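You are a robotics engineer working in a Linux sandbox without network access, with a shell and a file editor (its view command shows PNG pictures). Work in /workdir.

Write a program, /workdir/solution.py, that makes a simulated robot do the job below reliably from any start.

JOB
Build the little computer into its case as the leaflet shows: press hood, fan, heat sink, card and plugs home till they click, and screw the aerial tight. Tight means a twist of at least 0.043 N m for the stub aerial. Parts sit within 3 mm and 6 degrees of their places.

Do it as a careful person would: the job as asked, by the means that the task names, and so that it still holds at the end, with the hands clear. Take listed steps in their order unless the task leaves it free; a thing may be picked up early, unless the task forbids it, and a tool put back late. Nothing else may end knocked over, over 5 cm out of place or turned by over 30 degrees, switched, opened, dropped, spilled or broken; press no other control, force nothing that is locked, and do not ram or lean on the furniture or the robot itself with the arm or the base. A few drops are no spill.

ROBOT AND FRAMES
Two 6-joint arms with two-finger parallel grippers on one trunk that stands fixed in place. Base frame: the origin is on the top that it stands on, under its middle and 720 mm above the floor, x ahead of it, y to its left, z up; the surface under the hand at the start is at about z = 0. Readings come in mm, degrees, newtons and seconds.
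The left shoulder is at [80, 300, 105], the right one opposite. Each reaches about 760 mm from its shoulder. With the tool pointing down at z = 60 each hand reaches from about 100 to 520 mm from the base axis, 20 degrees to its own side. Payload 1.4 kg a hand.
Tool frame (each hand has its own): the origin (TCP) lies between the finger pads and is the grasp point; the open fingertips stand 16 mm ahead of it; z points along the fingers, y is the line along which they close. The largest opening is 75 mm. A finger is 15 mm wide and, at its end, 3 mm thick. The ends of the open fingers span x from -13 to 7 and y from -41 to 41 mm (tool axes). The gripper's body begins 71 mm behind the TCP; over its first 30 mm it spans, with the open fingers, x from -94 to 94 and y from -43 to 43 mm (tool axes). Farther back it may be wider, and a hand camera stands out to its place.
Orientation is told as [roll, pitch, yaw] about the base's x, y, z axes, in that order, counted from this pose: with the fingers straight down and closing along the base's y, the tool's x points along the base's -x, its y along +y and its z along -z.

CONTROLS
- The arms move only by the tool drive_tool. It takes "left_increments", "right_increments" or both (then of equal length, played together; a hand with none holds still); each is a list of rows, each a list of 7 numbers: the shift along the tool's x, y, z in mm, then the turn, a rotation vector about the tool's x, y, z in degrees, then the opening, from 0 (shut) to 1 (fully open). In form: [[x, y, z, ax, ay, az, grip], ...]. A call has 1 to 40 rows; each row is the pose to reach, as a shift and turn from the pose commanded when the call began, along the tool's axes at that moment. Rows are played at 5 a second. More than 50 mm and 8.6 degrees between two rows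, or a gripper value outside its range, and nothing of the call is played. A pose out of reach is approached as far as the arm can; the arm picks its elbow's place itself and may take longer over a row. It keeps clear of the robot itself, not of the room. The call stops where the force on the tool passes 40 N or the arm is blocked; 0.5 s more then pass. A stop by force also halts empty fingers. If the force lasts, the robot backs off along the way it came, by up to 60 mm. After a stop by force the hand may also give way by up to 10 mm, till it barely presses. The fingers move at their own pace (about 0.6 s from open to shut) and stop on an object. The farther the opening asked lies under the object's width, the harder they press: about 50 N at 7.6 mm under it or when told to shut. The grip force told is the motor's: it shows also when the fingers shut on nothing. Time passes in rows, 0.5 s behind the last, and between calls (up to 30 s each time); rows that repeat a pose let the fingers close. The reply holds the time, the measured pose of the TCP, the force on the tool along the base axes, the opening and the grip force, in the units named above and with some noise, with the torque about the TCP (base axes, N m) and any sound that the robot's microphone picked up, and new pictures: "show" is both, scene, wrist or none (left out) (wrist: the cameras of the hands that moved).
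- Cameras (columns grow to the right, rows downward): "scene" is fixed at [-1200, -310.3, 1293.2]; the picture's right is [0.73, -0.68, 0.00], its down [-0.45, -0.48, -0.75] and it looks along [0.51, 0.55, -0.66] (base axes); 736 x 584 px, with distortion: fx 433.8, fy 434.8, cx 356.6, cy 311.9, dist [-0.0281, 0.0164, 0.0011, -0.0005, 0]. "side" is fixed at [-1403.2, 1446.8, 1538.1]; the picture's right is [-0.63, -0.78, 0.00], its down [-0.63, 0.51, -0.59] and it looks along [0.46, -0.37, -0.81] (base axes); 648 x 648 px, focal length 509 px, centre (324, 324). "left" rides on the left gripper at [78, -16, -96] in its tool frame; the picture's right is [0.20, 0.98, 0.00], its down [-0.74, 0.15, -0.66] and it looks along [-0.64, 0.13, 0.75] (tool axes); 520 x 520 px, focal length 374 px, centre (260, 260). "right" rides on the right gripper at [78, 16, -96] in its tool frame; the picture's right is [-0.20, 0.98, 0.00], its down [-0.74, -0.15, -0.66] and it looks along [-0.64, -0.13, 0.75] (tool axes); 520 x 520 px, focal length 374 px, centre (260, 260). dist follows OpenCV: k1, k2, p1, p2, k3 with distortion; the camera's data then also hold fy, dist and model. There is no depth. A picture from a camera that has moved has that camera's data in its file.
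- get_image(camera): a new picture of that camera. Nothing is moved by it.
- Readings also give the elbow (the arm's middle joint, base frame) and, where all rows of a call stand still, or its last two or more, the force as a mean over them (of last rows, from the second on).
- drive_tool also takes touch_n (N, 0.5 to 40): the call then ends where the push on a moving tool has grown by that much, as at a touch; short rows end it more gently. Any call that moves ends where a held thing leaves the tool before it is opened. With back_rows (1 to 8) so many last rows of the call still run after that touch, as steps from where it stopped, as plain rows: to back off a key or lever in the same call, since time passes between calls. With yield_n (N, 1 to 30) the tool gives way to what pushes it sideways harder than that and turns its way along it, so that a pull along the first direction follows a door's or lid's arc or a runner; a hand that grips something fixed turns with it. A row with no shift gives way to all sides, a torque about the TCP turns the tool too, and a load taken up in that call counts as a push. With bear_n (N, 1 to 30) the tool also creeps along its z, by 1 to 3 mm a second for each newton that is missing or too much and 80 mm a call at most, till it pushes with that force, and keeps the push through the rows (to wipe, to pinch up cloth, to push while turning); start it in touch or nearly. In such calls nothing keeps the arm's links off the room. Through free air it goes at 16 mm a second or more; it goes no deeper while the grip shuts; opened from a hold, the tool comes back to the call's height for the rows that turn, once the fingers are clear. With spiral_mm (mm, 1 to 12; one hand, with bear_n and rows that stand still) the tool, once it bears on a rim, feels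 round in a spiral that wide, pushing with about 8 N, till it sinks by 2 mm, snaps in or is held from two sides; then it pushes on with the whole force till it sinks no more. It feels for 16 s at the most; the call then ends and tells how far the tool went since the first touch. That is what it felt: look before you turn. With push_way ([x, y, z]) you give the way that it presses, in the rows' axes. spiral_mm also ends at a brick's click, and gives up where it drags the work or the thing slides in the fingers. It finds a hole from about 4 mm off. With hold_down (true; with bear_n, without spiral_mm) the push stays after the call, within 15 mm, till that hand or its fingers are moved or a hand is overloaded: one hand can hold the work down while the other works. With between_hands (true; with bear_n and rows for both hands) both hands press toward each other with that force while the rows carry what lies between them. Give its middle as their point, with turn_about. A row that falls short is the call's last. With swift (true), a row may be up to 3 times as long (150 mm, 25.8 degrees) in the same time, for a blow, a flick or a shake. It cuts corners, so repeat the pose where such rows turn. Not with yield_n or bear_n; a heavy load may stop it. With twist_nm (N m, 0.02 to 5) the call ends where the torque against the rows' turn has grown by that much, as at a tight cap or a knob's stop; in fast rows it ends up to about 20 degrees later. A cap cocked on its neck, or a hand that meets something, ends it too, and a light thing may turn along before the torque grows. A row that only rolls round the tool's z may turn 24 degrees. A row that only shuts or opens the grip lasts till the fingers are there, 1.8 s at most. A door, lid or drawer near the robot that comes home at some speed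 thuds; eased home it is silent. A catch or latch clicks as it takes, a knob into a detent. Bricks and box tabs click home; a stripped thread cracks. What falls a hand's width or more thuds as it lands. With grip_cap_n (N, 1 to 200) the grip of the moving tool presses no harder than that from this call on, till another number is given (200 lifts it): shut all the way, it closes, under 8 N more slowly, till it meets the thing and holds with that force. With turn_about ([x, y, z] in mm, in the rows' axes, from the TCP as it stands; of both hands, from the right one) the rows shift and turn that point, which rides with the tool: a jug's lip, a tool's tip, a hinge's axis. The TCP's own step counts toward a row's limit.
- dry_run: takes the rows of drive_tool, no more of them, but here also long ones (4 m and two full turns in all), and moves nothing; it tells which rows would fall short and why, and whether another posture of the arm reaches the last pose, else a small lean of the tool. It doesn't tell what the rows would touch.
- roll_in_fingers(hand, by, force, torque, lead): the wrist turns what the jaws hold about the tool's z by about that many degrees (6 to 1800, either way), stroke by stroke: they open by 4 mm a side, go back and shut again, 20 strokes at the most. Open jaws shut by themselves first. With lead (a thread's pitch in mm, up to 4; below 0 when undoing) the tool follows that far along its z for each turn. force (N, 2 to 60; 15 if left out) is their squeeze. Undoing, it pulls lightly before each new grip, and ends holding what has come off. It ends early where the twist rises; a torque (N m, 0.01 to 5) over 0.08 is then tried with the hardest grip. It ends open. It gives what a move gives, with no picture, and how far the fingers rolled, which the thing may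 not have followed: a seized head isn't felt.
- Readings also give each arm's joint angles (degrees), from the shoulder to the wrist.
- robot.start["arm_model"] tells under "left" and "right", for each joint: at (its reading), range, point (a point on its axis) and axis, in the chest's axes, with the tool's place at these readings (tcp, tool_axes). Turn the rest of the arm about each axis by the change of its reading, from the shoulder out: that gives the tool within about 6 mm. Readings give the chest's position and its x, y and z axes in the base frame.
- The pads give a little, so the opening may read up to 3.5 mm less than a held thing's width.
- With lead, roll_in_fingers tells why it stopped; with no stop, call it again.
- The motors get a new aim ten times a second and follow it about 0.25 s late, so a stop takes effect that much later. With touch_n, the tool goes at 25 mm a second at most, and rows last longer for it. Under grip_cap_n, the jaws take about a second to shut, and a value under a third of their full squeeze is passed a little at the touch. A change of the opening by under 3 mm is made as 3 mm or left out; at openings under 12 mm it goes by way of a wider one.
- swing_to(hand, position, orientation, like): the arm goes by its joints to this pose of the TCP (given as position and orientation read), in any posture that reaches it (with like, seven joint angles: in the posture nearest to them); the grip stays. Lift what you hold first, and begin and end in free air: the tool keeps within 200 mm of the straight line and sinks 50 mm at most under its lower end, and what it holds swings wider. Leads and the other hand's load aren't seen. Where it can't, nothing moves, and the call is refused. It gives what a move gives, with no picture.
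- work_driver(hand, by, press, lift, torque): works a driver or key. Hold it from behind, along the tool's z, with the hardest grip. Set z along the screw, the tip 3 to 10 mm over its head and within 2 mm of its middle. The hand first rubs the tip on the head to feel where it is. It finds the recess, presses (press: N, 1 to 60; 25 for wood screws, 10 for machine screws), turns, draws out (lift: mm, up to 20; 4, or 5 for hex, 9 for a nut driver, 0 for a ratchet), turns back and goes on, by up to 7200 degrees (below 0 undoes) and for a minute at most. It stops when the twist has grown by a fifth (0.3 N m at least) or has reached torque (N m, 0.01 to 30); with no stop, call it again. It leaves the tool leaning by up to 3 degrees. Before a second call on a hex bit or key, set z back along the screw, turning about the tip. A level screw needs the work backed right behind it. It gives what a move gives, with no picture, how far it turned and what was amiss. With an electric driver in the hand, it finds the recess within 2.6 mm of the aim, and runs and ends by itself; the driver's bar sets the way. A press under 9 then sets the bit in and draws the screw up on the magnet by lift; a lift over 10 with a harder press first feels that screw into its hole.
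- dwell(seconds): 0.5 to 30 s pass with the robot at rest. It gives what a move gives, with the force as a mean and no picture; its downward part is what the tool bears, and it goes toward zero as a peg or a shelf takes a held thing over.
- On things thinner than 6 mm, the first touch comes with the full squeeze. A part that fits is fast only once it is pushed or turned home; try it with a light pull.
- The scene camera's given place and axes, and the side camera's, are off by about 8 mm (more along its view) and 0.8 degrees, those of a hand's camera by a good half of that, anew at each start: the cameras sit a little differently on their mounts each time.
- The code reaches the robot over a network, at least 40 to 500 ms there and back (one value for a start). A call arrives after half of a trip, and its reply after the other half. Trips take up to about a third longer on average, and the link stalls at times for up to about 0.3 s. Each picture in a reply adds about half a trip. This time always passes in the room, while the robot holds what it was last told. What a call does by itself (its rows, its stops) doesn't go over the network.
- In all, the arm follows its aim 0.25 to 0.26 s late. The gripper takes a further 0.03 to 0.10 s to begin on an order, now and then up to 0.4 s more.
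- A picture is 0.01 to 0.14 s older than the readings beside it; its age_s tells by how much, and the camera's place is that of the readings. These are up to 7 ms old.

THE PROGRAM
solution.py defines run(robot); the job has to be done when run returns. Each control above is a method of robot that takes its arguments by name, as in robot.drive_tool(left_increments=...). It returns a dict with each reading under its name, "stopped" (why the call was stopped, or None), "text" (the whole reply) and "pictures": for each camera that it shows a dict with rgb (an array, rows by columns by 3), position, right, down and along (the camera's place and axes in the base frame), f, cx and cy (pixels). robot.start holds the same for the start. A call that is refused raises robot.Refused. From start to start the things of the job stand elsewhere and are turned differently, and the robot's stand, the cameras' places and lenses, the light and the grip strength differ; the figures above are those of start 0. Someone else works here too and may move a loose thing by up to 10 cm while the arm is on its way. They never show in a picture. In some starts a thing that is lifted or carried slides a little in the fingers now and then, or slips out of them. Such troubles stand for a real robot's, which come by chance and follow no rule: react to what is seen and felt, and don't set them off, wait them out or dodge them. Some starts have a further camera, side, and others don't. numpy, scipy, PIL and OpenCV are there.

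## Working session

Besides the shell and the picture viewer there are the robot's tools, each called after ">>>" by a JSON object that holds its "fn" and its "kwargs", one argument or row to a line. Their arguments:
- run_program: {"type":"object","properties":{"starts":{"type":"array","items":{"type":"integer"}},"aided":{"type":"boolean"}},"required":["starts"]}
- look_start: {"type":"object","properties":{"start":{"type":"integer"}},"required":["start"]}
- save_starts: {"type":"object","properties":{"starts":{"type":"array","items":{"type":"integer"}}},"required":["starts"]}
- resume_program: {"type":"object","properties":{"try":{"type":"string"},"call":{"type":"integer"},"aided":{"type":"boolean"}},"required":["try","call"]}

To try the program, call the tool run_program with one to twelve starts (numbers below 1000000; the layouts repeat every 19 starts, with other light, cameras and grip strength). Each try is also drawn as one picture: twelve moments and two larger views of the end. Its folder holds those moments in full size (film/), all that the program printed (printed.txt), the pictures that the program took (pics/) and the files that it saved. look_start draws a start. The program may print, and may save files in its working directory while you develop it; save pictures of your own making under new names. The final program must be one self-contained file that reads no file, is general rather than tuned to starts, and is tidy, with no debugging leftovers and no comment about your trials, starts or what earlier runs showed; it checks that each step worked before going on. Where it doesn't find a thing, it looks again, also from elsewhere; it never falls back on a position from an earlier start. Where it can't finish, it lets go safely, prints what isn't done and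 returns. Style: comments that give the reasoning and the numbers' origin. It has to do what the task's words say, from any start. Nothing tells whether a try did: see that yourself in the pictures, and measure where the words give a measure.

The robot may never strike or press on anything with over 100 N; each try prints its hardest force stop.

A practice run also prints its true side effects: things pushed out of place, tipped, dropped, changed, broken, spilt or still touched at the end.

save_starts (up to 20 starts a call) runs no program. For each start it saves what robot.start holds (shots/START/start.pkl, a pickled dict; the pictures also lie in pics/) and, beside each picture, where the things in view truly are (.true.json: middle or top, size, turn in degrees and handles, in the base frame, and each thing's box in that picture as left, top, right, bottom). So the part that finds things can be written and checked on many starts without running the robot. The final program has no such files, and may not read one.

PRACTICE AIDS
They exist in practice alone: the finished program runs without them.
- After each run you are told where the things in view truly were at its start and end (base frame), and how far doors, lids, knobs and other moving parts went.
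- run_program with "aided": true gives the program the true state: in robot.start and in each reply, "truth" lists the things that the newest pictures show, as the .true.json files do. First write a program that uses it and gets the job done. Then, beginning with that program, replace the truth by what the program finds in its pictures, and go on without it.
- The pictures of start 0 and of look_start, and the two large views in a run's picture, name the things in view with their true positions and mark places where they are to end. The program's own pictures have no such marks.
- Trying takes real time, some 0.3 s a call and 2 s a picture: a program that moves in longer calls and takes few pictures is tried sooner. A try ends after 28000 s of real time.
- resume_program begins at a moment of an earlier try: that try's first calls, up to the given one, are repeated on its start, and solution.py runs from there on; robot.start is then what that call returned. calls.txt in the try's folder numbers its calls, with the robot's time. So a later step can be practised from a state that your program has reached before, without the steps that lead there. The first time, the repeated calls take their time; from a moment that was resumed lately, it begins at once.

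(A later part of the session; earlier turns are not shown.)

```bash
cd /workdir; cat src/p3_arm.py
```

```text
# ---------------------------------------------------------------------------------------------
# An arm as its motors read it.

class Arm:
    JOINTS = [0, 1, 3, 4, 5, 6]  # the third of the seven that are listed does not move
    # Friction stops each joint this far short of its aim. The amount repeats well, so a joint
    # that always arrives from the same side, aimed that much beyond, lands within 0.1 degrees.
    LAG = np.array([0.38, 0.95, 0.75, 0.58, 0.75, 0.6])
    # The sides to arrive from: those of a hand that sinks; the first and fifth cancel sideways.
    ARRIVE = np.array([1, 1, 1, -1, 1, 1])
    RUN_UP = np.array([0.7, 1.1, 1.1, 1.1, 1.0, 0.9])  # longer than a joint's jerk as it breaks loose
    JERK = 0.3  # a joint that breaks loose jumps about this far: smaller moves are left out
    STIFFNESS = np.array([1.4, 1.4, 1.4, 0.175, 0.175, 0.175])  # N m a degree, from lag and force readings

    def __init__(self, robot, side):
        self.robot, self.side = robot, side
        model, chest = robot.start["arm_model"][side], robot.start["chest position"]
        self.zero = np.array(model["at"])[self.JOINTS]
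        self.points = np.array(model["point"])[self.JOINTS] + chest
        self.axes = unit(np.array(model["axis"])[self.JOINTS])
        self.limits = np.array(model["range"], float)[self.JOINTS].T
        # Leaning back further or folding tighter, the arm would meet its own stand; at 12 degrees
        # the elbow is straight, and near that small moves of the tool need large ones of the joints.
        self.limits[0, 1], self.limits[:, 2], self.limits[1, 3] = -55, (22, 158), 86.5
        self.tool_at_zero = frame(np.transpose(model["tool_axes"]), np.add(model["tcp"], chest))
        self.clicks = 0
        self.read(robot.start)
        self.aim, self.doubt, self.grip = self.tool, 1.0, min(self.opening / WIDEST, 1)
        self.surprise = np.zeros(6)  #D

    def chain(self, joints):
        """The tool's pose, and a point and the axis of each joint."""
        m, points, axes = np.eye(4), [], []
        for point, axis, angle in zip(self.points, self.axes, joints - self.zero):
            points.append(carry(m, point))
            axes.append(m[:3, :3] @ axis)
            link = pose(turn=axis * angle)
            link[:3, 3] = point - link[:3, :3] @ point
            m = m @ link
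        return m @ self.tool_at_zero, np.array(points), np.array(axes)

    def forward(self, joints):
        return self.chain(joints)[0]

    def guess(self, goal):
        """Joint angles that point the arm at a pose, with the elbow up."""
        reach = goal[:2, 3] - self.points[0, :2]
        bearing, yaw = np.degrees(np.arctan2([reach[1], -goal[0, 1]], [reach[0], goal[1, 1]]))
        return np.array([bearing, 0, 0, 0, 0, wrap(bearing - yaw)]) * self.axes[0, 2] + (0, 20, 90, 70, 90, 0)

    def solve(self, goal, seed=None, margin=None):
        """Joint angles for a pose, or None. With a margin they keep so far inside their
        limits, and the tool leans as much as that needs."""
        joints, weights = np.array(self.guess(goal) if seed is None else seed, float), np.array([1, 1, 1, 0.5, 0.5, 0.5])
        for _ in range(25):
            tool, points, axes = self.chain(joints)
            error = weights * (np.kron(np.eye(2), tool[:3, :3]) @ diff(tool, goal))
            slopes = weights[:, None] * np.c_[np.radians(np.cross(axes, tool[:3, 3] - points)), axes].T
            held, allowed = np.zeros(6), np.zeros(6)
            for _ in range(1 if margin is None else 3):
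                move = np.linalg.solve(slopes.T @ slopes + np.diag(0.002 + held), slopes.T @ error + held * allowed)
                move *= 25 / max(np.abs(move).max(), 25)
                if margin is not None:
                    clipped = np.clip(joints + move, self.limits[0] + margin, self.limits[1] - margin) - joints
                    over = np.abs(clipped - move) > 1e-6
                    held[over], allowed[over] = 1e4, clipped[over]
            joints += move
            if np.abs(move).max() < 0.01:
                return joints if norm(error[:3]) < (0.1 if margin is None else 5) else None
        return None

    def slack(self, joints):
        """How far the joints stay from their limits, their lag allowed for."""
        return -np.inf if joints is None else (np.minimum(joints - self.limits[0], self.limits[1] - joints) - self.LAG).min()

    def read(self, reply):
        self.reply = reply
        self.clicks += any(line.startswith("heard") and ("snap" in line or "click" in line) for line in reply["text"].splitlines())
        roll, pitch, yaw = reply[self.side + "_orientation"]
        turned = flat(yaw=yaw) @ pose(turn=(0, pitch, 0)) @ pose(turn=(roll, 0, 0))
        self.tool = pose(reply[self.side + "_position"]) @ turned @ DOWN
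        listed = np.array(reply[self.side + "_joint angles"])[self.JOINTS]
        solved = self.solve(self.tool, listed)  # the pose is told more finely than the angles
        self.joints = listed if solved is None else solved
        self.opening = reply[self.side + "_opening"]

    def push(self):
        """The upward force on the tool; friction alone shows as up to 4 N."""
        return self.reply[self.side + "_ft_force"][2]

    def aimed(self):
        joints = self.solve(self.aim, self.joints)
        return self.joints if joints is None else joints

    def rows(self, poses):
        rows = [np.zeros(6)]
        for goal in poses:
            row = diff(self.aim, goal)
            # Beyond half a turn, the rotation vector must go on growing and not flip round.
            row[3:] = min(row[3:], row[3:] - 360 * unit(row[3:]), key=lambda turn: norm(turn - rows[-1][3:]))
            rows.append(row)
        return {self.side + "_increments": [row.tolist() + [self.grip] for row in rows[1:]]}

    def passes(self, poses):
        """Asks the arm whether it could play these poses, clear of its stops and of the robot itself."""
        some = poses[::-int(np.ceil(len(poses) / 40))][::-1]
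        try:
            return "fall short" not in self.robot.dry_run(**self.rows(some))["text"]
        except self.robot.Refused:
            return False

    def drive(self, poses, grip=None, **options):
        """Plays the poses as rows; tells whether all were played. Rows count from the pose last
        commanded, which is not told, so it is kept in aim, and guessed anew after any stop."""
        if any(goal is not self.aim for goal in poses) and not self.passes(poses):
            print("   DRY", self.robot.dry)  #D
            raise Trouble(f"the {self.side} arm would fall short")
        self.grip = self.grip if grip is None else float(np.clip(grip, 0, 1))
        show = options.pop("show", "none")
        for first in range(0, len(poses), 40):
            part = poses[first:first + 40]
            options["show"] = show if first + 40 >= len(poses) else "none"
            try:
                self.read(self.robot.drive_tool(**self.rows(part), **options))
            except self.robot.Refused as refusal:
                raise Trouble(f"a move was refused: {refusal}") from refusal
            self.aim = part[-1]
            if self.reply["stopped"] or "out of reach" in self.reply["text"]:
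                self.aim, self.doubt = self.tool, 1.0
                return False
        return True

    def steady(self):
        """Makes the aim certain again: a swing sets it, even one to where the tool already is."""
        place = {key: self.reply[f"{self.side}_{key}"] for key in ("position", "orientation")}
        try:
            tool = self.tool
            self.read(self.robot.swing_to(hand=self.side, like=self.reply[self.side + "_joint angles"], **place))
            self.aim, self.doubt = tool, 0.1
        except self.robot.Refused:
            self.doubt = 1.0

    def between(self, start, end, stride, turn):
        count = 1
        while True:
            way = np.linspace(start, end, count + 1)
            tools = [self.forward(joints) for joints in way]
            steps = np.array([diff(a, b) for a, b in zip(tools, tools[1:])])
            excess = max(norm(steps[:, :3]).max() / stride, norm(steps[:, 3:]).max() / turn)
            if excess <= 1:
                return list(way[1:])
            count = max(count + 1, int(count * excess))

    def through(self, stops, stride=45, turn=8.2):
        """Joint angles from the first stop through the others, that move the tool by at most
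        stride mm and turn degrees each (a row may have 50 and 8.6)."""
        return [joints for start, end in zip(stops, stops[1:]) for joints in self.between(start, end, stride, turn)]

    def follow(self, way, exact=False, **options):
        """Plays joint angles through free air. Where the joints end, less the lag that their
        last motion leaves, shows what was really commanded. That is averaged into aim: each
        ending scatters by 0.15 degrees, and the lag changes by 0.3 over 30 degrees of travel."""
        expected = self.joints
        for joints in way:
            expected = np.clip(expected, joints - self.LAG, joints + self.LAG)
        doubt = self.doubt + min(norm(way[-1] - self.joints) / 100, 0.4) ** 2 + 0.003
        if not self.drive([self.forward(joints) for joints in way], **options):
            return False
        gain = 0 if self.push() > 6 else doubt / (doubt + (0.15 if exact else 0.5) ** 2)
        self.surprise = self.joints - expected  #D
        self.aim, self.doubt = self.forward(way[-1] + gain * (self.joints - expected)), doubt * (1 - gain)
        return True

    def leading(self, way):
        """Rows for a way that starts where the joints are. Each joint is aimed ahead by its lag from
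        the first row on, so that all of them start together."""
        moves = np.diff(way, axis=0)
        ahead = self.LAG * np.clip(3 * moves / (np.abs(moves).mean(0) + 1e-9), -1, 1)
        return np.where(np.abs(moves).sum(0) > self.JERK, way[1:] + ahead, way[0])

    def rates(self, joints, point):
        """How a point of the tool moves with each joint, in mm a degree."""
        tool, points, axes = self.chain(joints)
        return np.radians(np.cross(axes, carry(tool, point) - points))

    def load(self, joints, point, force):
        """How far beyond these angles to aim, for the joints' springs to press straight down with
        this force at a point of the tool. (An aim that only lies deeper would tilt the soft wrist.)"""
        return -force * np.degrees(self.rates(joints, point)[:, 2]) / 1000 / self.STIFFNESS

    def swing(self, joints, point, drop):
        """The joint angles after the shoulder alone has lowered a point of the tool by drop."""
        return joints - np.eye(6)[1] * drop / self.rates(joints, point)[1, 2]

    def landing(self, joints, point):
        """The rows that bring every joint to its angle from the usual side. Some run-ups are
        lengthened, so that the given point of the tool comes straight down."""
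        sideways = (self.ARRIVE[:, None] * self.rates(joints, point))[:, :2].T
        longer = nnls(np.r_[sideways, np.diag([0.5, 9, 9, 0.3, 0.3, 9])], np.r_[-sideways @ self.RUN_UP, np.zeros(6)])[0]
        run_up = self.ARRIVE * (self.RUN_UP + longer)
        rows = [-run_up - self.ARRIVE * self.LAG] * 2 + [self.ARRIVE * self.LAG - left * run_up for left in (0.85, 0.4, 0, 0)]
        return list(np.clip(joints + rows, self.limits[0] + 2, self.limits[1] - 2))


# ---------------------------------------------------------------------------------------------
# What is known: a tree of frames with one covariance over all of them (an error-state Kalman
# filter). A part hangs from the table, a hand or another part; a camera from its hand.

class Belief:
    # What a joint's gear gives under the hand's weight, in degrees for each mm of its lever.
    SAG = np.array([0, 0.0009, 0.0009, 0.006, 0.006, 0])
    BIAS = np.array([1.2, 1.2, 1.2, 1.5, 1.5, 2.5])  # the readings' lasting errors
    STRAY = np.array([0.12, 0.12, 0.12, 0.2, 0.2, 0.2])  # and those that change with the posture

    def __init__(self, arms):
        self.arms, self.slots, self.cov = arms, {}, np.zeros((0, 0))
        self.parent, self.local, self.errors, self.posture = {}, {}, {}, {}
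        for side, arm in arms.items():
            self.put(side + " foot", "table", pose(arm.points[0]), (4, 4, 2, 0.5, 0.5, 0.5))
            camera = arm.robot.start["pictures"][side]
            mount = inv(arm.tool) @ frame(np.c_[camera["right"], camera["down"], camera["along"]], camera["position"])
            self.put(side + " eye", side, mount, (2.5, 2.5, 5.5, 0.35, 0.35, 0.35))
            for kind, spread in (("bias", self.BIAS), ("stray", self.STRAY)):
                self.renew((side, kind), spread)
                self.errors[side, kind] = np.zeros(6)
            self.posture[side] = arm.joints

    def renew(self, key, spread):
        if key not in self.slots:
            self.slots[key] = slice(len(self.cov), len(self.cov) + 6)
            self.cov = np.pad(self.cov, (0, 6))
        self.cov[self.slots[key]] = self.cov[:, self.slots[key]] = 0
        self.loosen(key, spread)

    def loosen(self, key, spread):
        """Adds doubt: six standard deviations, or a covariance."""
        self.cov[self.slots[key], self.slots[key]] += np.diag(np.square(spread)) if np.ndim(spread) == 1 else spread

    def put(self, name, parent, local, spread):
        self.parent[name], self.local[name] = parent, local
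        self.renew(name, spread)

    def attach(self, name, parent):
        """Hangs a frame from another parent, where it is."""
        local, slopes = self.relative(parent, name)
        change = np.eye(len(self.cov))
        change[self.slots[name]] = slopes
        self.parent[name], self.local[name], self.cov = parent, local, change @ self.cov @ change.T

    def offsets(self, side, joints):
        tool, points, axes = self.arms[side].chain(joints)
        levers = (np.cross(carry(tool, np.array([-35, 0, -100])) - points, (0, 0, -1)) * axes).sum(1)
        return self.errors[side, "bias"] + self.errors[side, "stray"] + self.SAG * levers

    def stand(self, side):
        return self.local[side + " foot"] @ pose(-self.arms[side].points[0])

    def tool_at(self, side, joints):
        """Where the tool truly is when the joints read so."""
        return self.stand(side) @ self.arms[side].forward(joints + self.offsets(side, joints))

    def joints_for(self, side, goal, seed=None, margin=None):
        """What the joints must read for the tool to be truly at the goal, or None."""
        arm, goal = self.arms[side], inv(self.stand(side)) @ goal
        joints = arm.solve(goal, seed)
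        if margin is None:
            return None if joints is None else joints - self.offsets(side, joints - self.offsets(side, joints))
        near = seed if joints is None else joints
        return arm.solve(goal @ inv(arm.forward(near + self.offsets(side, near))) @ arm.forward(near), seed, margin)

    def where(self, name):
        if name == "table":
            return np.eye(4)
        if name in self.arms:
            return self.tool_at(name, self.arms[name].joints)
        return self.where(self.parent[name]) @ self.local[name]

    def slopes(self, name):
        """How the frame moves, in the table's axes, with each number of the state."""
        if name == "table":
            return np.zeros((6, len(self.cov)))
        if name in self.arms:
            out, (_, points, axes) = self.slopes(name + " foot"), self.arms[name].chain(self.arms[name].joints)
            out[:, self.slots[name, "bias"]] = out[:, self.slots[name, "stray"]] = np.c_[np.radians(np.cross(points, axes)), axes].T
        else:
            out = self.slopes(self.parent[name])
            out[:, self.slots[name]] = adjoint(self.where(name))
        return out

    def relative(self, a, b):
        """The pose of b in a, and how it moves with the state."""
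        at = self.where(b)
        return inv(self.where(a)) @ at, adjoint(inv(at)) @ (self.slopes(b) - self.slopes(a))

    def moved(self, side):
        """The passing errors fade over some 40 degrees of motion, and new ones come."""
        joints, key = self.arms[side].joints, (side, "stray")
        kept = np.exp(-norm(joints - self.posture[side]) / 40 - 0.02)
        self.errors[key] *= kept
        self.cov[self.slots[key]] *= kept
        self.cov[:, self.slots[key]] *= kept
        self.loosen(key, self.STRAY * np.sqrt(1 - kept ** 2))
        self.posture[side] = joints

    def learn(self, eye, name, fit, floor):
        """Takes in a fit. No fit is better than the shape's sizes are: floor is its least covariance."""
        at, slopes = self.relative(eye, name)
        soften = np.linalg.inv(np.eye(6) + fit.info @ floor)
        info, evidence = soften @ fit.info, soften @ (fit.info @ diff(at, fit.at) + fit.pull)
        gain = self.cov @ slopes.T @ np.linalg.inv(np.eye(6) + info @ slopes @ self.cov @ slopes.T)
        change = gain @ evidence
        self.cov -= gain @ info @ slopes @ self.cov
        self.cov = (self.cov + self.cov.T) / 2
        for key, slot in self.slots.items():
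            if key in self.local:
                self.local[key] = self.local[key] @ step(change[slot])
            else:
                self.errors[key] += change[slot]
        for side, arm in self.arms.items():
            # The wrist's pitch cannot be aimed over 86.5 degrees, and may stick where it truly is at 88.
            arm.limits[1, 3] = min(86.5, 88 - self.errors[side, "bias"][3])
```

```bash
cd /workdir; cat src/p4_cell.py
```

```text
# ---------------------------------------------------------------------------------------------
# The parts, in the leaflet's order.

@dataclass
class Part:
    name: str
    shape: Shape
    host: str = None      # what it goes onto ...
    seat: tuple = None    # ... and where, in the host's frame
    turns: tuple = (0,)   # the yaws in which it fits there
    clear: float = 0.0    # how far over its seat it is well clear of everything
    lead: float = 0.0     # how far over its seat it stays when it misses its pins, socket or stud
    caught: float = 0.0   # how far it must have sunk to be pressed; sink, card and stick hardly sink unpressed
    play: float = 0.7     # how well it is lined up: about half of what its chamfers catch
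    holds: tuple = ()     # x, y, height of the fingertips, yaw of the closing line from y, width
    clicks: bool = True
    rest: float = 0.0     # how far over its seat it is let go
    inward: tuple = (0, 0)  # how far beside its seat it passes the rim of the hood's window


HALVES, QUARTERS, ROUND = (0, 180), (0, 90, 180, 270), tuple(range(0, 360, 30))
PARTS = {part.name: part for part in (
    Part("base", base_shape()),
    Part("holder", holder_shape()),
    # The board lies too flat to take by its edges: its two USB sockets make a handle.
    Part("board", board_shape(), "base", (0, 0, 15.9), (0,), 22, 6.5, 3.7, 0.8,
         ((22, -9.5, 7, 0, 25.7), (22, -8.5, 6.5, 90, 16)), clicks=False),
    Part("heat sink", sink_shape(), "board", (-18, -8, 1.9), QUARTERS, 19, 4, 4, 0.55, ((0, 0, 5, 0, 22), (0, 0, 5, 90, 22))),
    Part("card", card_shape(), "board", (-14, 19, 1.9), HALVES, 21, 5.5, 5.5, 0.6, ((0, 0, 14, 0, 4.7), (0, 0, 15, 90, 33))),
    Part("hood", hood_shape(), "base", (0, 0, 10), (0,), 24, 8, 5.5, 0.9, ((0, 0, 24, 0, 58.7),)),
    Part("fan", fan_shape(), "hood", (-18, -8, 37.8), QUARTERS, 21, 5.3, 3.7, 0.55, ((0, 0, 4, 0, 34), (0, 0, 4, 90, 34))),
    Part("aerial", aerial_shape(), "board", (26, 18, 8.7), ROUND, 28, 7, 4.2, 0.6,
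         tuple((0, 0, 41, yaw, 10.8) for yaw in ROUND[:6]), clicks=False, rest=3, inward=(0, -2.5)),
    Part("receiver", plug_shape(49.3), "board", (22.05, 0, 2.9), HALVES, 28, 11, 8, 0.6, ((0, 0, 35, 90, 18), (0, 0, 35, 0, 8.5)), inward=(1.5, 0)),
    Part("stick", plug_shape(57.3), "board", (22.05, -17, 2.9), HALVES, 28, 11, 10.7, 0.6, ((0, 0, 43, 90, 18), (0, 0, 43, 0, 8.5)), inward=(1.5, 0)),
)}
IN_HOLDER = {"aerial": (30.2, 20, 11.8), "receiver": (28, -20, 12), "stick": (-28, -20, 12)}
OTHER = {"left": "right", "right": "left"}
TIPS = np.array([-1.5, 0, 16])  # the middle of the fingers' ends, in the tool's frame
PADS = np.array([-1.5, 0, 10])  # the middle of the patch that holds a part
# The robot itself: a mast that leans back from a round foot, and the two arms' stands.
TRUNK = (Shape().turned((0, 0), [(0, 104), (60, 104)]).turned((0, 0), [(60, 80), (100, 80)])
         .hull([level(circle(46), (-2, 0), 100), level(circle(46), (-90, 0), 600)])
         .turned((60, 300), [(0, 70), (100, 70)]).turned((60, -300), [(0, 70), (100, 70)]).done(6))


# ---------------------------------------------------------------------------------------------
# The robot at its table: seeing, and getting about.

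class Cell:
    GOOD = 0.45            # the least score of a true fit; false ones of small shapes reach 0.4
    FAIR = 0.33            # enough for a held part and the dark aerial: they often stand against something as dark
    OVERHEAD = 80          # the things about that are not modelled are lower than this
    PARKED = np.array([-15, -10, 104, 80, 90, 0])  # high up and drawn in
    # Maps of the table have cells of 5 mm, with these middles.
    MAP = np.stack(np.meshgrid(np.arange(-200, 801, 5.0), np.arange(-900, 901, 5.0), indexing="ij"), -1)
    # How a part may move in the fingers, in the tool's axes: as they shut, and as it is pressed.
    CLOSING = (0.4, 1.5, 0.3, 1, 0.7, 1.5)
    PRESSED = (0.25, 0.2, 0.5, 0.4, 1, 0.3)

    def __init__(self, robot):
        self.robot = robot
        self.arms = {side: Arm(robot, side) for side in ("left", "right")}
        self.belief = Belief(self.arms)
        self.held = {side: None for side in self.arms}
        self.seated = []
        self.stirred = set()  # held parts that may have moved in the fingers since they were measured
        self.clutter = np.full(self.MAP.shape[:2], -np.inf)  # how high unknown things may stand

    def known(self):
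        return [name for name in PARTS if name in self.belief.parent]

    def picture(self, side):
        """The picture that came with the arm's last move, or else a new one."""
        arm = self.arms[side]
        if side not in arm.reply["pictures"]:
            arm.reply["pictures"] = self.robot.get_image(camera=side)["pictures"]
        self.belief.moved(side)
        return Picture(arm.reply["pictures"][side])

    def hiders(self, side, but):
        """What may hide a shape from this camera, each grown by the doubt about its place."""
        to_eye = inv(self.belief.where(side + " eye"))
        things = [(PARTS[name].shape, to_eye @ self.belief.where(name), 0.3) for name in self.known() if name != but]
        opening = self.arms[side].opening + (3 if self.held[side] == but else 0)  # the pads sink into a held part
        return things + [(hand_shape(round(opening)), to_eye @ self.belief.where(side), 0.8)]

    def see_fingers(self, side, picture):
        """The open fingers show how the camera sits on its hand."""
        at, slopes = self.belief.relative(side + " eye", side)
        fit = picture.search(hand_shape(self.arms[side].opening), at, slopes @ self.belief.cov @ slopes.T, [])
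        if fit.score > 0.5:
            self.belief.learn(side + " eye", side, fit, np.diag(np.square((0.3, 0.3, 0.3, 0.5, 0.5, 0.5))))
        return fit.score > 0.5

    def in_fingers(self, name, spread):
        to_part = adjoint(inv(self.belief.local[name]) @ pose(PADS))
        return to_part @ np.diag(np.square(spread)) @ to_part.T

    def play_of(self, name):
        """How the part may have got away from where it is believed to be, as a covariance."""
        parent, at = self.belief.parent[name], self.belief.where(name)
        if parent in self.arms:
            # It slides down, and turns about the closing line as far as its weight has a lever.
            tool = self.belief.where(parent)
            lever = np.cross(carry(at, PARTS[name].shape.middle) - carry(tool, PADS), tool[:3, 1])[2]
            down = np.r_[at[2, :3], 0, 0, 0]
            return self.in_fingers(name, (0.4, 0.3, 0.4, 0.7, 0.7 + 0.25 * abs(lever), 0.7)) + 16 * np.outer(down, down)
        return np.diag(np.square((6, 6, 0.1, 0.05, 0.05, 4) if parent == "table" else (1, 1, 2, 1.5, 1.5, 2)))

    def floor_of(self, name, at):
        """A fit's least error. Rounded edges and highlights shift an outline by some 0.2 mm, which
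        on a small part looks like a large change of distance or tilt."""
        shape = PARTS[name].shape
        ray = (inv(at)[:3, 3] - shape.middle) * 0.25 / shape.radius
        floor = np.diag(np.square([0.1] * 3 + [np.degrees(0.15 / shape.radius)] * 3))
        floor[:3, :3] += np.outer(ray, ray)
        floor[5, 5] += 1e4 * (PARTS[name].turns == ROUND)  # nothing shows a round part's yaw
        to_origin = adjoint(pose(shape.middle))
        return to_origin @ floor @ to_origin.T * (3 if self.belief.parent[name] in self.arms else 1)

    def escapes(self, name):
        """Larger moves than play_of allows: a held part swings about the closing line, and one in
        the holder may have been tipped till it leans on its socket or peg, at 12 degrees."""
        if self.belief.parent[name] in self.arms:
            local = self.belief.local[name]
            return [inv(local) @ pose(PADS, (0, angle, 0)) @ pose(-PADS) @ local for angle in range(-56, 57, 7)]
        tips = [tip for tip in itertools.product(range(-12, 13, 6), repeat=2) if norm(tip) < 14]
        return [pose((0, 0, 3), (*tip, 0)) @ flat(z=-3) for tip in tips] if self.belief.parent[name] == "holder" else []

    def see_wide(self, picture, name, at, cov, others, fit):
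        """Searches further afield, and takes a clearly better fit to mean that the part has moved."""
        belief, shape = self.belief, PARTS[name].shape
        mover = "base" if name in self.seated else name  # what is in its place moves only with the case
        held = belief.parent[name] in self.arms
        moves, play = self.escapes(name) if fit.score < (self.FAIR if held else 0.55) else [], self.play_of(mover)
        if moves:
            play = play + (self.in_fingers(name, (2, 0, 0, 0, 3, 0)) if held else np.diag([0, 0, 0, 4, 4, 0]))
        across = adjoint(belief.relative(name, mover)[0])
        found = [(picture.search(shape, at @ move, cov + across @ play @ across.T, others), move) for move in [np.eye(4)] + moves]
        wide, move = max(found, key=lambda pair: pair[0].score)
        before, after = (picture.project(carry(m, shape.sparse)) for m in (at, wide.at))
        if wide.score < max(fit.score + 0.07, self.GOOD) or wide.pixels < 0.6 * fit.pixels or norm(after - before).mean() < 1.5:
            return fit
        belief.local[name] = belief.local[name] @ move
        belief.loosen(mover, play)
        self.stirred.add(name)
        print("   WIDE", name)  #D
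        return wide

    def see(self, side, picture, name):
        """Measures a part. Tells whether it is there, or None if too little of its place is in view."""
        belief, shape, eye = self.belief, PARTS[name].shape, side + " eye"
        at, slopes = belief.relative(eye, name)
        cov, others = slopes @ belief.cov @ slopes.T, self.hiders(side, name)
        held, shown = self.held[side] == name, picture.shown(shape, at, others)
        share = shown / max(picture.shown(shape, at, others[-1:] if held else []), 1)
        self.last = name, NO_FIT, others, at  #D
        if shown < 80:
            return None
        fit = picture.search(shape, at, cov + np.diag([0.04] * 6), others, keep=2)
        # Partly hidden, a small part can be taken for one that is further off and tilted.
        measurable = share > 0.85 or not held
        if fit.score < 0.75 and measurable and (name not in self.seated or name == "hood"):
            fit = self.see_wide(picture, name, at, cov, others, fit)
        self.last = name, fit, others, at  #D
        if fit.score < (self.FAIR if held or name == "aerial" else self.GOOD):
            return False if share > 0.3 else None
        # A held part shows the same side in every picture: a second look would only repeat the errors.
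        if not held or name in self.stirred and measurable:
            belief.learn(eye, name, fit, self.floor_of(name, at))
            self.stirred.discard(name)
        return True

    def look(self, side, *names):
        """Measures the parts in a new picture; returns what see tells of each."""
        picture = self.picture(side)
        return [self.see(side, picture, name) for name in names]

    def obstacles(self, but=()):
        loads = self.held.values()
        return [(PARTS[name].shape, self.belief.where(name)) for name in self.known()
                if name not in but and name not in loads] + [(TRUNK, np.eye(4))]

    def cells(self, points):
        index = np.round((points[..., :2] - self.MAP[0, 0]) / 5).astype(int)
        return tuple(np.moveaxis(np.clip(index, 0, np.subtract(self.MAP.shape[:2], 1)), -1, 0))

    def intrusion(self, points):
        """How deep the points may reach into unknown things."""
        return (self.clutter[self.cells(points)] - points[:, 2]).max()

    def is_free(self, side, way, floor, wary):
        """Whether the hand and its load keep over the floor, and 12 mm clear of all, at these joint angles."""
        moving = [(hand_shape(round(self.arms[side].opening)), np.eye(4))]
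        if self.held[side]:
            moving.append((PARTS[self.held[side]].shape, self.belief.local[self.held[side]]))
        things = self.obstacles() + [(hand_shape(75), self.belief.where(OTHER[side]))]
        for joints in way:
            tool = self.belief.tool_at(side, joints)
            for shape, local in moving:
                at = tool @ local
                points = carry(at, shape.sparse)
                if points[:, 2].min() < floor or wary and self.intrusion(points) > -10:
                    return False
                if any(gap(shape, at, other, other_at, 12) < (12 if wary else 3) for other, other_at in things):
                    return False
        return True

    def climb(self, side, joints, height, slant=False):
        """Joint angles up from these, until the tool is at this height. Far out, the wrist's
        range ends, and the tool leans."""
        way, tool = [joints], self.belief.tool_at(side, joints)
        rise = height - tool[2, 3]
        for up in np.linspace(0, rise, int(np.ceil(rise / 25)) + 1)[1:] if rise > 1 else ():
            joints = self.belief.joints_for(side, raised(tool, up, slant), joints, margin=4)
            if joints is None:
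                break
            way.append(joints)
        return way

    def leg(self, side, joints, height):
        """The climb at either end of a route. A hand leans to get into a tight or far place,
        and best leaves it along its fingers, where nothing is in the way of that."""
        if self.belief.tool_at(side, joints)[2, 2] > -0.99:
            way = self.climb(side, joints, height, slant=True)
            if self.is_free(side, way[1:], 0, True):
                return way
        return self.climb(side, joints, height)

    def route(self, side, end):
        """A way to these joint angles: up, across at the least height that is free, and down.
        It is given as the stops between which all joints move evenly."""
        arm, refusals = self.arms[side], 0
        far = norm(arm.tool[:2, 3] - arm.forward(end)[:2, 3]) > 40
        floor = self.OVERHEAD if far else 10
        for wary, height in itertools.product((True, False), range(100 if far else 40, 280, 20)):
            up, down = self.leg(side, arm.joints, height), self.leg(side, end, height)[::-1]
            if not self.is_free(side, [up[-1], down[0]], floor, wary):
                continue
            middle = (up[-1] + down[0]) / 2
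            # Straight, drawn in, further out, or by the arm's own side.
            for bend in ([], [middle + (0, -15, 8, 0, 0, 0)], [middle + (0, 12, -16, 0, 0, 0)], [np.r_[self.PARKED[:5], middle[5]]]):
                across = [up[-1]] + bend + [down[0]]
                if min(map(arm.slack, bend), default=1) > 0 and self.is_free(side, arm.through(across, 25), floor, wary):
                    # The arm runs 0.25 s behind and would cut the corners: it waits a row at each.
                    stops = up[1:] + up[1:][-1:] + across[1:] + down[:-1][:1] + down[1:]
                    if arm.passes([arm.forward(joints) for joints in arm.through([arm.aimed()] + stops)]):
                        return stops
                    refusals += 1
            if refusals > 7:
                break
        raise Trouble(f"no free way for the {side} arm")

    def play(self, side, stops, last=(), **options):
        """Moves through the stops, then plays the rows last."""
        arm = self.arms[side]
        if not arm.follow(arm.through([arm.aimed()] + stops) + list(last), **options):
            raise Trouble(f"the {side} arm was stopped: {arm.reply['stopped'] or 'out of reach'}")

    def reach(self, side, goal, lean=2.0, margin=1):
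        """Joint angles for a pose. To keep them so far from their limits, the tool may lean so much about its foot."""
        joints, aim = self.belief.joints_for(side, goal), goal
        if joints is None or self.arms[side].slack(joints) < margin - 0.5:
            joints = self.arms[side].guess(goal) if joints is None else joints
            for _ in range(2):
                joints = self.belief.joints_for(side, aim, joints, margin)
                if joints is None:
                    break
                aim = pose(carry(goal, self.foot(side)) - carry(self.belief.tool_at(side, joints), self.foot(side))) @ aim
        if joints is None or norm(diff(goal, self.belief.tool_at(side, joints))[3:]) > lean:
            raise Trouble(f"the {side} arm cannot reach {goal[:3, 3].round()}")
        return joints

    def above(self, side, goal, rise, slant):
        """Joint angles from which the hand sees the goal, and can come down to it."""
        return self.climb(side, self.reach(side, goal), max(goal[2, 3] + rise + 15, 100), slant)[-1]

    def travel(self, side, joints, **options):
        self.play(side, self.route(side, joints), [joints] * 2, **options)

    def park(self, side):
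        if np.abs(self.arms[side].joints - self.PARKED).max() > 5:
            self.travel(side, self.PARKED)

    def foot(self, side):
        """The point of the tool that comes down first: under the held part, or the fingertips."""
        return self.belief.local[self.held[side]][:3, 3] if self.held[side] else TIPS

    def land(self, side, joints, slant=False, **options):
        """A short, exact move; or a plain one, where the robot itself leaves no room for the run-up."""
        arm = self.arms[side]
        rows = arm.landing(joints, self.foot(side))
        if not arm.passes([arm.forward(q) for q in rows]):
            return self.glide(side, self.belief.tool_at(side, joints), **options)
        rise = self.belief.where(side)[2, 3] - self.belief.tool_at(side, rows[0])[2, 3]
        stops = self.climb(side, joints, self.belief.tool_at(side, joints)[2, 3] + rise, slant)[:0:-1] if rise > 15 else []
        self.play(side, stops + rows[:1], rows[1:], exact=True, **options)

    def rows_through(self, side, poses):
        arm = self.arms[side]
        way = [arm.joints]
        for goal in poses:
            joints = self.belief.joints_for(side, goal, way[-1], margin=2)
            way.append(way[-1] if joints is None else joints)
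        return list(arm.leading(np.array(way)))

    def line_to(self, side, goal, stride):
        start = self.belief.where(side)
        shift = diff(start, goal)
        count = int(np.ceil(max(norm(shift[:3]) / stride, norm(shift[3:]) / 4, 1)))
        return self.rows_through(side, [start @ step(shift * (i + 1) / count) for i in range(count)])

    def glide(self, side, goal, stride=8, **options):
        """A straight move at close quarters."""
        rows = self.line_to(side, goal, stride)
        self.play(side, rows[:1], rows[1:] + rows[-1:] * 2, **options)

    def bear(self, side, rows, **options):
        """Plays rows in touch with something, where the joints' lag tells nothing of the aim."""
        arm = self.arms[side]
        return arm.drive([arm.forward(joints) for joints in arm.through([arm.aimed()] + rows)], **options)
```

```bash
cd /workdir; cat src/p5_find.py src/p6_plan.py
```

```text
# ---------------------------------------------------------------------------------------------
# Finding things. Colours are given as Picture.tint gives them: a mean, and how widely it varies.

TABLE = (0, 0, 0), (0.06, 0.08, 0.7)
GREY = (-0.12, 0.29, -0.3), (0.07, 0.1, 0.45)
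DARK = (-0.12, 0.27, -0.6), (0.12, 0.15, 0.6)
YELLOW = (-0.05, -0.4, 0.3), (0.1, 0.25, 0.5)
PURPLE = (0.06, 0.48, -0.3), (0.12, 0.13, 0.5)
TEAL = (-0.78, 0.27, 0), (0.25, 0.11, 0.7)
COPPER = (0.38, -0.1, -0.1), (0.18, 0.15, 0.6)
ORANGE = (0.55, -0.37, -0.1), (0.17, 0.23, 0.6)
GREEN = (-0.62, -0.08, -0.3), (0.28, 0.22, 0.7)
RED = (0.97, 0.08, -0.3), (0.23, 0.23, 0.7)
WOOD = (0.15, -0.06, 0), (0.07, 0.09, 0.5)


def dots(xs, ys):
    return np.array(list(itertools.product(xs, ys)), float)


def rim(width, depth):
    return np.delete(dots((-width / 2, 0, width / 2), (-depth / 2, 0, depth / 2)), 4, 0)


# How each thing looks from above: a colour, a height, and where at that height it shows.
PATTERNS = {
    "base": ((GREY, 10, rim(134, 84)), (YELLOW, 10, dots((-26.3, 26.3), [-38.5])), (TABLE, 0, rim(175, 125))),
    "holder": ((RED, 66, dots((-33, -23), [-20])), (WOOD, 12, rim(92, 62)), (TABLE, 0, rim(135, 105))),
    "board": ((PURPLE, 2, rim(74, 46)), (TABLE, 0, rim(108, 76))),
    "heat sink": ((COPPER, 16, dots((-6, 0, 6), (-6, 0, 6))), (TABLE, 6, circle(56, 8))),
    "card": ((GREEN, 23, dots((-12, -4, 4, 12), [0])), (DARK, 10, dots((-8, 8), [0])),
             (TABLE, 12, dots((-28, 28), [0])), (TABLE, 12, dots((-10, 10), (-20, 20)))),
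    "hood": ((TEAL, 38, np.r_[dots((-50, 3, 50), (-22, 0, 22)), dots((-35, -18), [18])]), (TABLE, 25, rim(150, 100))),
    "fan": ((ORANGE, 13, circle(9, 4)), (DARK, 15, rim(27, 27)), (TABLE, 6, circle(70, 8))),
}


class Finder(Cell):
    GRID = 2.5    # of the search for a pattern
    FOUND = 0.3   # the least merit of a sighting; other things and the leaflet's drawings stay under it
    # Postures that look down from about 380 mm. The hand hides a third of each picture, so they
    # overlap well; a second round looks from elsewhere. A wall may stand beside the table, so they
    # keep within 150 mm of the shoulder's side, and the outer ones serve only work that lies out there.
    ROUNDS = ([(45, -20, 105, 75, 50, 90), (22, -20, 105, 75, 50, 100), (0, -20, 105, 82, 50, 90), (-15, -20, 105, 82, 70, 90),
               (-15, -30, 112, 82, 70, 110), (60, -20, 105, 82, 130, -110), (30, -30, 112, 82, 110, -110)],
              [(30, -20, 105, 75, 50, 110), (0, -20, 105, 75, 50, 110), (-15, -20, 105, 75, 70, 110),
               (75, -20, 105, 82, 130, -90), (45, -20, 105, 82, 130, -90), (15, -20, 105, 82, 115, -90)])
    OUTER = [(turn, -20, 105, 75, 55, 90) for turn in (-45, -75, -105)]

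    def __init__(self, robot):
        super().__init__(robot)
        self.merits = dict.fromkeys(PATTERNS, 0.0)  # of each thing's best sighting; 0 while it is to be found

    def hosts(self, name):
        """What the part stands on, from the table up."""
        parent = self.belief.parent[name]
        return self.hosts(parent) + [parent] if parent in PARTS else []

    def root(self, name):
        return (self.hosts(name) + [name])[0]

    def lose(self, name):
        self.merits[self.root(name)] = 0.0
        return Missing(f"the {self.root(name)} is not where it was")

    def match_pattern(self, side, picture, name):
        """How well a thing's pattern fits somewhere on the table (0 to 1), and where."""
        eye = self.belief.where(side + " eye")
        centre = eye[:2, 3] - eye[:2, 2] * eye[2, 3] / eye[2, 2]
        steps, pad = self.GRID * np.arange(-170, 171), 46
        places = centre + np.stack(np.meshgrid(steps, steps, indexing="ij"), -1)
        size, layers, best = len(steps) - 2 * pad, [], (0.0, None)
        for colour, height, points in PATTERNS[name]:
            seen = carry(inv(eye), np.dstack([places, np.full(places.shape[:2], height)]))
            layers.append((picture.sample(picture.likeness(colour), picture.project(seen)) * picture.inside(seen), points))
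        for yaw in range(0, 360 // len(PARTS[name].turns), 10):
            total = 1
            for layer, points in layers:
                shifts = np.round(points @ flat(yaw=yaw)[:2, :2].T / self.GRID).astype(int) + pad
                total = total * sum(layer[i:i + size, j:j + size] for i, j in shifts) / len(points)
            i, j = np.unravel_index(total.argmax(), total.shape)
            if total[i, j] > best[0]:
                best = total[i, j], flat(*places[i + pad, j + pad], 0, yaw)
        return best[0] ** (1 / len(layers)), best[1]

    def sight(self, side, picture, name):
        """Looks for a thing anywhere in the picture, by colour first and then by its edges."""
        belief, shape, eye = self.belief, PARTS[name].shape, side + " eye"
        likeness, guess = self.match_pattern(side, picture, name)
        if likeness < 0.45:
            return
        # The guess lies on the right ray whatever the camera's error: only distance and tilt are in doubt.
        table, slopes = belief.relative(eye, "table")
        slopes, at = adjoint(inv(guess)) @ slopes, table @ guess
        doubt, ray = np.diag(slopes @ belief.cov @ slopes.T), np.r_[unit(inv(at)[:3, 3]), 0, 0, 0]
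        cov = np.diag([16, 16, 0.1, doubt[3], doubt[4], (300 / shape.radius) ** 2]) + 1.5 * doubt[2] * np.outer(ray, ray)
        others = self.hiders(side, name)[-1:] + [(PARTS[rider].shape, at @ belief.relative(name, rider)[0], 3)
                                                for rider in self.known() if name in self.hosts(rider)]
        turns = HALVES if name in ("hood", "board") else (0,)  # their patterns hardly tell their ends apart
        fit = max((picture.search(shape, at @ flat(yaw=turn), cov, others) for turn in turns), key=lambda fit: fit.score)
        merit, same = likeness * fit.score, False
        print(f"   sight {name} {likeness:.2f} {fit.score:.2f}", (belief.where(eye) @ fit.at)[:3, 3].round())  #D
        if merit < self.FOUND:
            return
        if self.merits[name]:
            seen = min((fit.at @ flat(yaw=turn) for turn in PARTS[name].turns), key=lambda m: abs(diff(table @ belief.where(name), m)[5]))
            apart = diff(table @ belief.where(name), seen)
            same = norm(apart[:2]) < 12 + 3.5 * np.sqrt(doubt[0] + doubt[1]) and abs(apart[5]) < 20
        if same:
            fit = picture.fit(shape, seen, seen, cov, others, (1, 0.8))
        elif merit > self.merits[name]:
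            self.stand_on_table(name, inv(table) @ fit.at, 60)
        else:
            return
        belief.learn(eye, name, fit, 2 * self.floor_of(name, fit.at))
        self.merits[name] = max(self.merits[name], merit)

    def stand_on_table(self, name, at, doubt):
        yaw = np.degrees(np.arctan2(at[1, 0], at[0, 0]))
        self.belief.put(name, "table", flat(*at[:2, 3], 0, yaw), (doubt, doubt, 0.3, 0.15, 0.15, doubt / 2))
        for plug, place in IN_HOLDER.items():
            if name == "holder" and plug not in self.belief.parent:
                self.belief.put(plug, "holder", flat(*place), (0.5, 0.5, 0.3, 0.7, 0.7, 1.5))

    def wanted(self):
        """The things that stand on the table by themselves, or are thought to."""
        return [name for name in PATTERNS if self.belief.parent.get(name, "table") == "table"]

    def sweep(self, side, postures):
        """Looks for the things from each posture; returns what map_clutter needs of each view."""
        views = []
        self.park(OTHER[side])
        for joints in np.array(postures, float):
            self.travel(side, joints, grip=0, show="wrist")
            picture = self.picture(side)
            self.robot.note("survey", side=side)  #D
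            views.append((side, self.arms[side].joints, Lens(self.arms[side].reply["pictures"][side]), picture.bare()))
            for name in self.wanted():
                self.sight(side, picture, name)
        return views

    def survey(self):
        """Sweeps both hand cameras over the table, to find the things and the room between them."""
        views = []
        self.merits = {name: min(merit, self.FOUND) for name, merit in self.merits.items()}
        for postures in self.ROUNDS:
            views += self.sweep("left", postures) + self.sweep("right", postures)
            aside = self.belief.where("base")[1, 3] if self.merits["base"] else 0
            if abs(aside) > 200:
                views += self.sweep("left" if aside > 0 else "right", self.OUTER)
            if all(self.merits[name] for name in self.wanted()):
                break
        self.map_clutter(views)

    def map_clutter(self, views):
        """Wherever no view shows bare table and no known thing stands, something else does. It is
        taken to rise from its rim as steeply as the leaflets on their stands."""
        floor = np.dstack([self.MAP, np.zeros(self.MAP.shape[:2])])
        votes = np.zeros(self.MAP.shape[:2])
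        for side, joints, lens, mask in views:
            mount, on_hand = self.belief.local[side + " eye"], carry(inv(self.belief.tool_at(side, joints)), floor)
            seen = carry(inv(mount), on_hand)
            in_view = lens.inside(seen)
            in_view[in_view] = ~hand_shape(0).hides(mount[:3, 3], on_hand[in_view], 4)
            # Each thing hides some table behind it, so a view of bare table counts for more.
            votes += in_view * (3.0 * lens.sample(mask, lens.project(seen), cv2.INTER_NEAREST) - 1)
        bare = np.uint8(votes > 0)
        for name in self.known():
            outline = cv2.convexHull(np.int32(np.transpose(self.cells(carry(self.belief.where(name), PARTS[name].shape.sparse))[::-1])))
            cv2.fillConvexPoly(bare, outline, 1)
            cv2.polylines(bare, [outline], True, 1, 5)
        covered = cv2.morphologyEx(1 - bare, cv2.MORPH_OPEN, np.ones((2, 2)))
        # The leaflets stand well ahead and face the robot: all along their sides they rise with x from their foot.
        rows = np.arange(len(covered))[:, None]
        foot = np.maximum.accumulate(np.where(cv2.morphologyEx(covered, cv2.MORPH_OPEN, np.ones((25, 25))), 0, rows))
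        depth = 5 * np.maximum(cv2.distanceTransform(covered, cv2.DIST_L2, 3), (rows - foot) * (self.MAP[foot, 0, 0] > 250))
        self.clutter = np.where(covered, np.minimum(20 + 1.3 * depth, 200), -np.inf)


# ---------------------------------------------------------------------------------------------
# Choosing a hand and a hold.

@dataclass(eq=False)
class Hold:
    side: str
    grasp: np.ndarray  # the tool in the part's frame
    width: float
    lean: float = 0.0  # from upright, about the line along which the fingers close


@dataclass
class Plan:
    merit: float
    hold: Hold
    host: str         # what the part is put on ...
    seat: np.ndarray  # ... and where


class Planner(Finder):
    EASY = 12.0   # the slack that leaves nothing to wish for, where a part has to be lined up
    SPARE = 14    # how much wider than a part the fingers open to take it
    HOVER = 4.5   # how far over its pins, socket or stud a part is lined up
    LEANING = 0.2  # the ease that a degree of lean costs, in taking and again in pressing
    # A closer look may change the joints' angles by up to this much; the arm should have room for most of it.
    SWAY = np.array([(a, 0, 0, 0, b, 0) for a in (1.3, -1.3) for b in (2.5, -2.5)]
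                    + [(0, 1.3, 2, 2.5, 0, 0), (0, -1.3, 2, 2.5, 0, 0), (0, 1.3, -2, -2.5, 0, 0)])

    def __init__(self, robot):
        super().__init__(robot)
        self.hold = None  # the last one that was taken
        self.failed = []  # the holds that went wrong with the present part

    def holds(self, part):
        # Beyond 35 degrees of lean the gripper's body or its camera would come down on the table.
        for side, (x, y, z, yaw, width), flip, lean in itertools.product(self.arms, part.holds, HALVES, (0, 10, -10, 20, -20, 28, -28, 35, -35)):
            # A leaning finger's end dips by half its width times the sine.
            tips = flat(x, y, z + 6.3 * abs(np.sin(np.radians(lean))), yaw + flip)
            yield Hold(side, tips @ DOWN @ pose(turn=(0, lean, 0)) @ pose(-TIPS), width, abs(lean))

    def blame(self, hold):
        """What speaks against a hold because it, or one like it, has gone wrong."""
        return sum(np.interp(norm(diff(old.grasp, hold.grasp)[3:]), (0, 40), (7, 0)) for old in self.failed if old.side == hold.side)

    def ease(self, part, hold, at, rise, spare, enough=6.0):
        """How well the hand stands with the part at this pose, and rise over it: 0 at best, and minus
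        infinity where it cannot. It wants enough slack in each joint (degrees) and half as much room (mm)."""
        arm, tool, least = self.arms[hold.side], at @ hold.grasp, enough
        for up in (rise, 0):
            joints = self.belief.joints_for(hold.side, raised(tool, up))
            least = min(least, arm.slack(joints) - 1)
            if least <= 0:
                return -np.inf
        least = min(least, (158 - joints[2]) / 3)  # a tightly folded arm is near its own stand
        hands = [hand_shape(min(round(hold.width + more), 75)) for more in (0, spare)]
        least = min(least, 2 * min(gap(hand, tool, *other, 8) for other in self.obstacles([part.name]) for hand in hands) - 1)
        # The map takes shadows for things too, so it only speaks against a pose, and rules none out.
        return least - enough - 0.4 * max(self.intrusion(carry(tool, hands[1].sparse)) + 8, 0) if least > 0 else -np.inf

    def hidden(self, part, hold, at):
        """The share of the held part that other things hide from the hand's camera at this pose."""
        eye, points = (at @ hold.grasp @ self.belief.local[hold.side + " eye"])[:3, 3], carry(at, part.shape.sparse)
        return np.any([other.hides(carry(inv(m), eye), carry(inv(m), points)) for other, m in self.obstacles([part.name])], 0).mean()

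    def is_loose(self, part):
        return self.belief.parent[part.name] == "table"

    def clearing(self, part, hold):
        """How far the hand must rise from a hold for its fingers to be 8 mm over the part's top."""
        return part.shape.high[2] + 8 - carry(hold.grasp, TIPS)[2]

    def gets_there(self, hold, at, rise, slant, sway):
        """Asks the arm whether it can come to work on a part at this pose, and from rise over it.
        Only the arm knows how near it comes to its own stand, the mast and the other arm."""
        side, arm, goal = hold.side, self.arms[hold.side], at @ hold.grasp

        def passes(stops, way=()):
            return arm.passes([arm.forward(q) for q in arm.through([arm.aimed()] + stops, 150, 25) + list(way)])

        try:
            top, hover = self.above(side, goal, rise, slant), self.reach(side, raised(goal, rise, slant), 25, 5)
            way = np.vstack([hover, hover + sway * self.SWAY, self.reach(side, goal) + sway * self.SWAY])
            way = np.clip(way, arm.limits[0] + 1, arm.limits[1] - 1)
            # A route takes long to find, so first the straight way is tried, if it is open.
            return (passes([top], way) or not passes([top])) and passes(self.route(side, top), way)
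        except Trouble:
            return False

    def takes(self, part):
        """The holds by which the part can be taken as it stands, with their merits, the best first."""
        if part.name in self.held.values():
            return [(0.0, Hold(self.hold.side, inv(self.belief.local[part.name]), self.hold.width))]
        at = self.belief.where(part.name)
        takes = [(self.ease(part, hold, at, 20, self.SPARE) - self.LEANING * hold.lean - self.blame(hold), hold) for hold in self.holds(part)]
        return sorted((take for take in takes if take[0] > -np.inf), key=lambda take: -take[0])

    def seatings(self, part, takes):
        """The plans that put the part in its place by one of these holds, the best first."""
        plans = []
        for (merit, hold), turn in itertools.product(takes, part.turns):
            seat = flat(*part.seat, turn)
            ease = self.ease(part, hold, self.belief.where(part.host) @ seat, part.clear, 6, self.EASY)
            if ease > -np.inf:
                hidden = self.hidden(part, hold, self.belief.where(part.host) @ flat(z=part.clear) @ seat)
                plans.append(Plan(merit + ease - self.LEANING * hold.lean - 20 * hidden, hold, part.host, seat))
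        return sorted(plans, key=lambda plan: -plan.merit)

    def free_spots(self, part):
        """Poses on the table with 15 mm of bare table round the part, the nearest first."""
        here, things = self.belief.where(part.name), self.obstacles([part.name])
        # Only between the other things is there sure to be table; a wall has its colour too.
        ys = [self.belief.where(name)[1, 3] for name in self.known()]
        spots = dots(range(120, 461, 30), np.arange(min(ys) - 30, max(ys) + 31, 30))
        spots = spots[norm(np.abs(spots) - (60, 300)) > 170]
        size = part.shape.high - part.shape.low + 30
        floor = level(dots(*(np.linspace(-s / 2, s / 2, int(s / 8) + 2) for s in size[:2])), (0, 0), 0)
        for spot, yaw in itertools.product(spots[np.argsort(norm(spots - here[:2, 3]))], range(0, 360 // len(part.turns), 30)):
            at = flat(*spot, 0, yaw)
            if self.intrusion(carry(at, floor)) < 0 and all(gap(part.shape, at, *other, 20) >= 20 for other in things):
                yield at

    def relays(self, part, firsts, seconds):
        """Plans that set the part down where it can be taken anew for its place, each with that
        second hold. They come as the spots do, the easy ones at once and the others at the end."""
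        others = []
        for at in self.free_spots(part) if firsts and seconds else ():
            puts = [(self.ease(part, hold, at, 25, 7), merit, hold) for merit, hold in firsts]
            for (put, merit, hold), second in itertools.product([put for put in puts if put[0] > -5], seconds):
                take = self.ease(part, second.hold, at, 20, self.SPARE)
                total = merit + put + take + second.merit
                if total > firsts[0][0] + seconds[0].merit - 1:
                    yield Plan(total, hold, "table", at), second.hold
                elif take > -5:
                    others.append((Plan(total, hold, "table", at), second.hold))
        yield from sorted(others, key=lambda other: -other[0].merit)

    def best_plan(self, part, sway):
        """A wrist rolls only 118 degrees each way, so a part that fits one way round may have
        to be set down and taken again; that is also worth it for much more ease."""
        @functools.cache
        def can_take(hold):
            return self.held[hold.side] or self.gets_there(hold, self.belief.where(part.name), self.clearing(part, hold), self.is_loose(part), sway)

        def can_put(plan):
            return self.gets_there(plan.hold, self.belief.where(plan.host) @ plan.seat, part.clear, False, sway)

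        takes = self.takes(part)
        direct = next((plan for plan in self.seatings(part, takes) if can_take(plan.hold) and can_put(plan)), None)
        if part.name in IN_HOLDER or direct and direct.merit > -10:
            return direct
        firsts = list(itertools.islice((take for take in takes if can_take(take[1])), 3))
        seconds = self.seatings(part, [(-self.LEANING * hold.lean, hold) for hold in self.holds(part)]) if firsts else []
        for relay, second in itertools.islice(self.relays(part, firsts, list(itertools.islice(filter(can_put, seconds), 4))), 40):
            if direct and relay.merit < direct.merit + 4:
                break
            if can_put(relay) and self.gets_there(second, relay.seat, self.clearing(part, second), True, sway):
                return relay
        return direct

    def choose(self, part):
        for side in self.arms:
            self.park(side)
        best = None
        for sway, cost in ((0.7, 0), (0.35, 3), (0.1, 7)):
            plan = self.best_plan(part, sway)
            if plan and (not best or plan.merit - cost > best.merit):
                best = Plan(plan.merit - cost, plan.hold, plan.host, plan.seat)
                print("SWAY", sway)  #D
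            if best and best.merit > -12 - cost:
                break
        if best:
            return best
        raise Missing(f"no hand can bring the {part.name} to its place")
```

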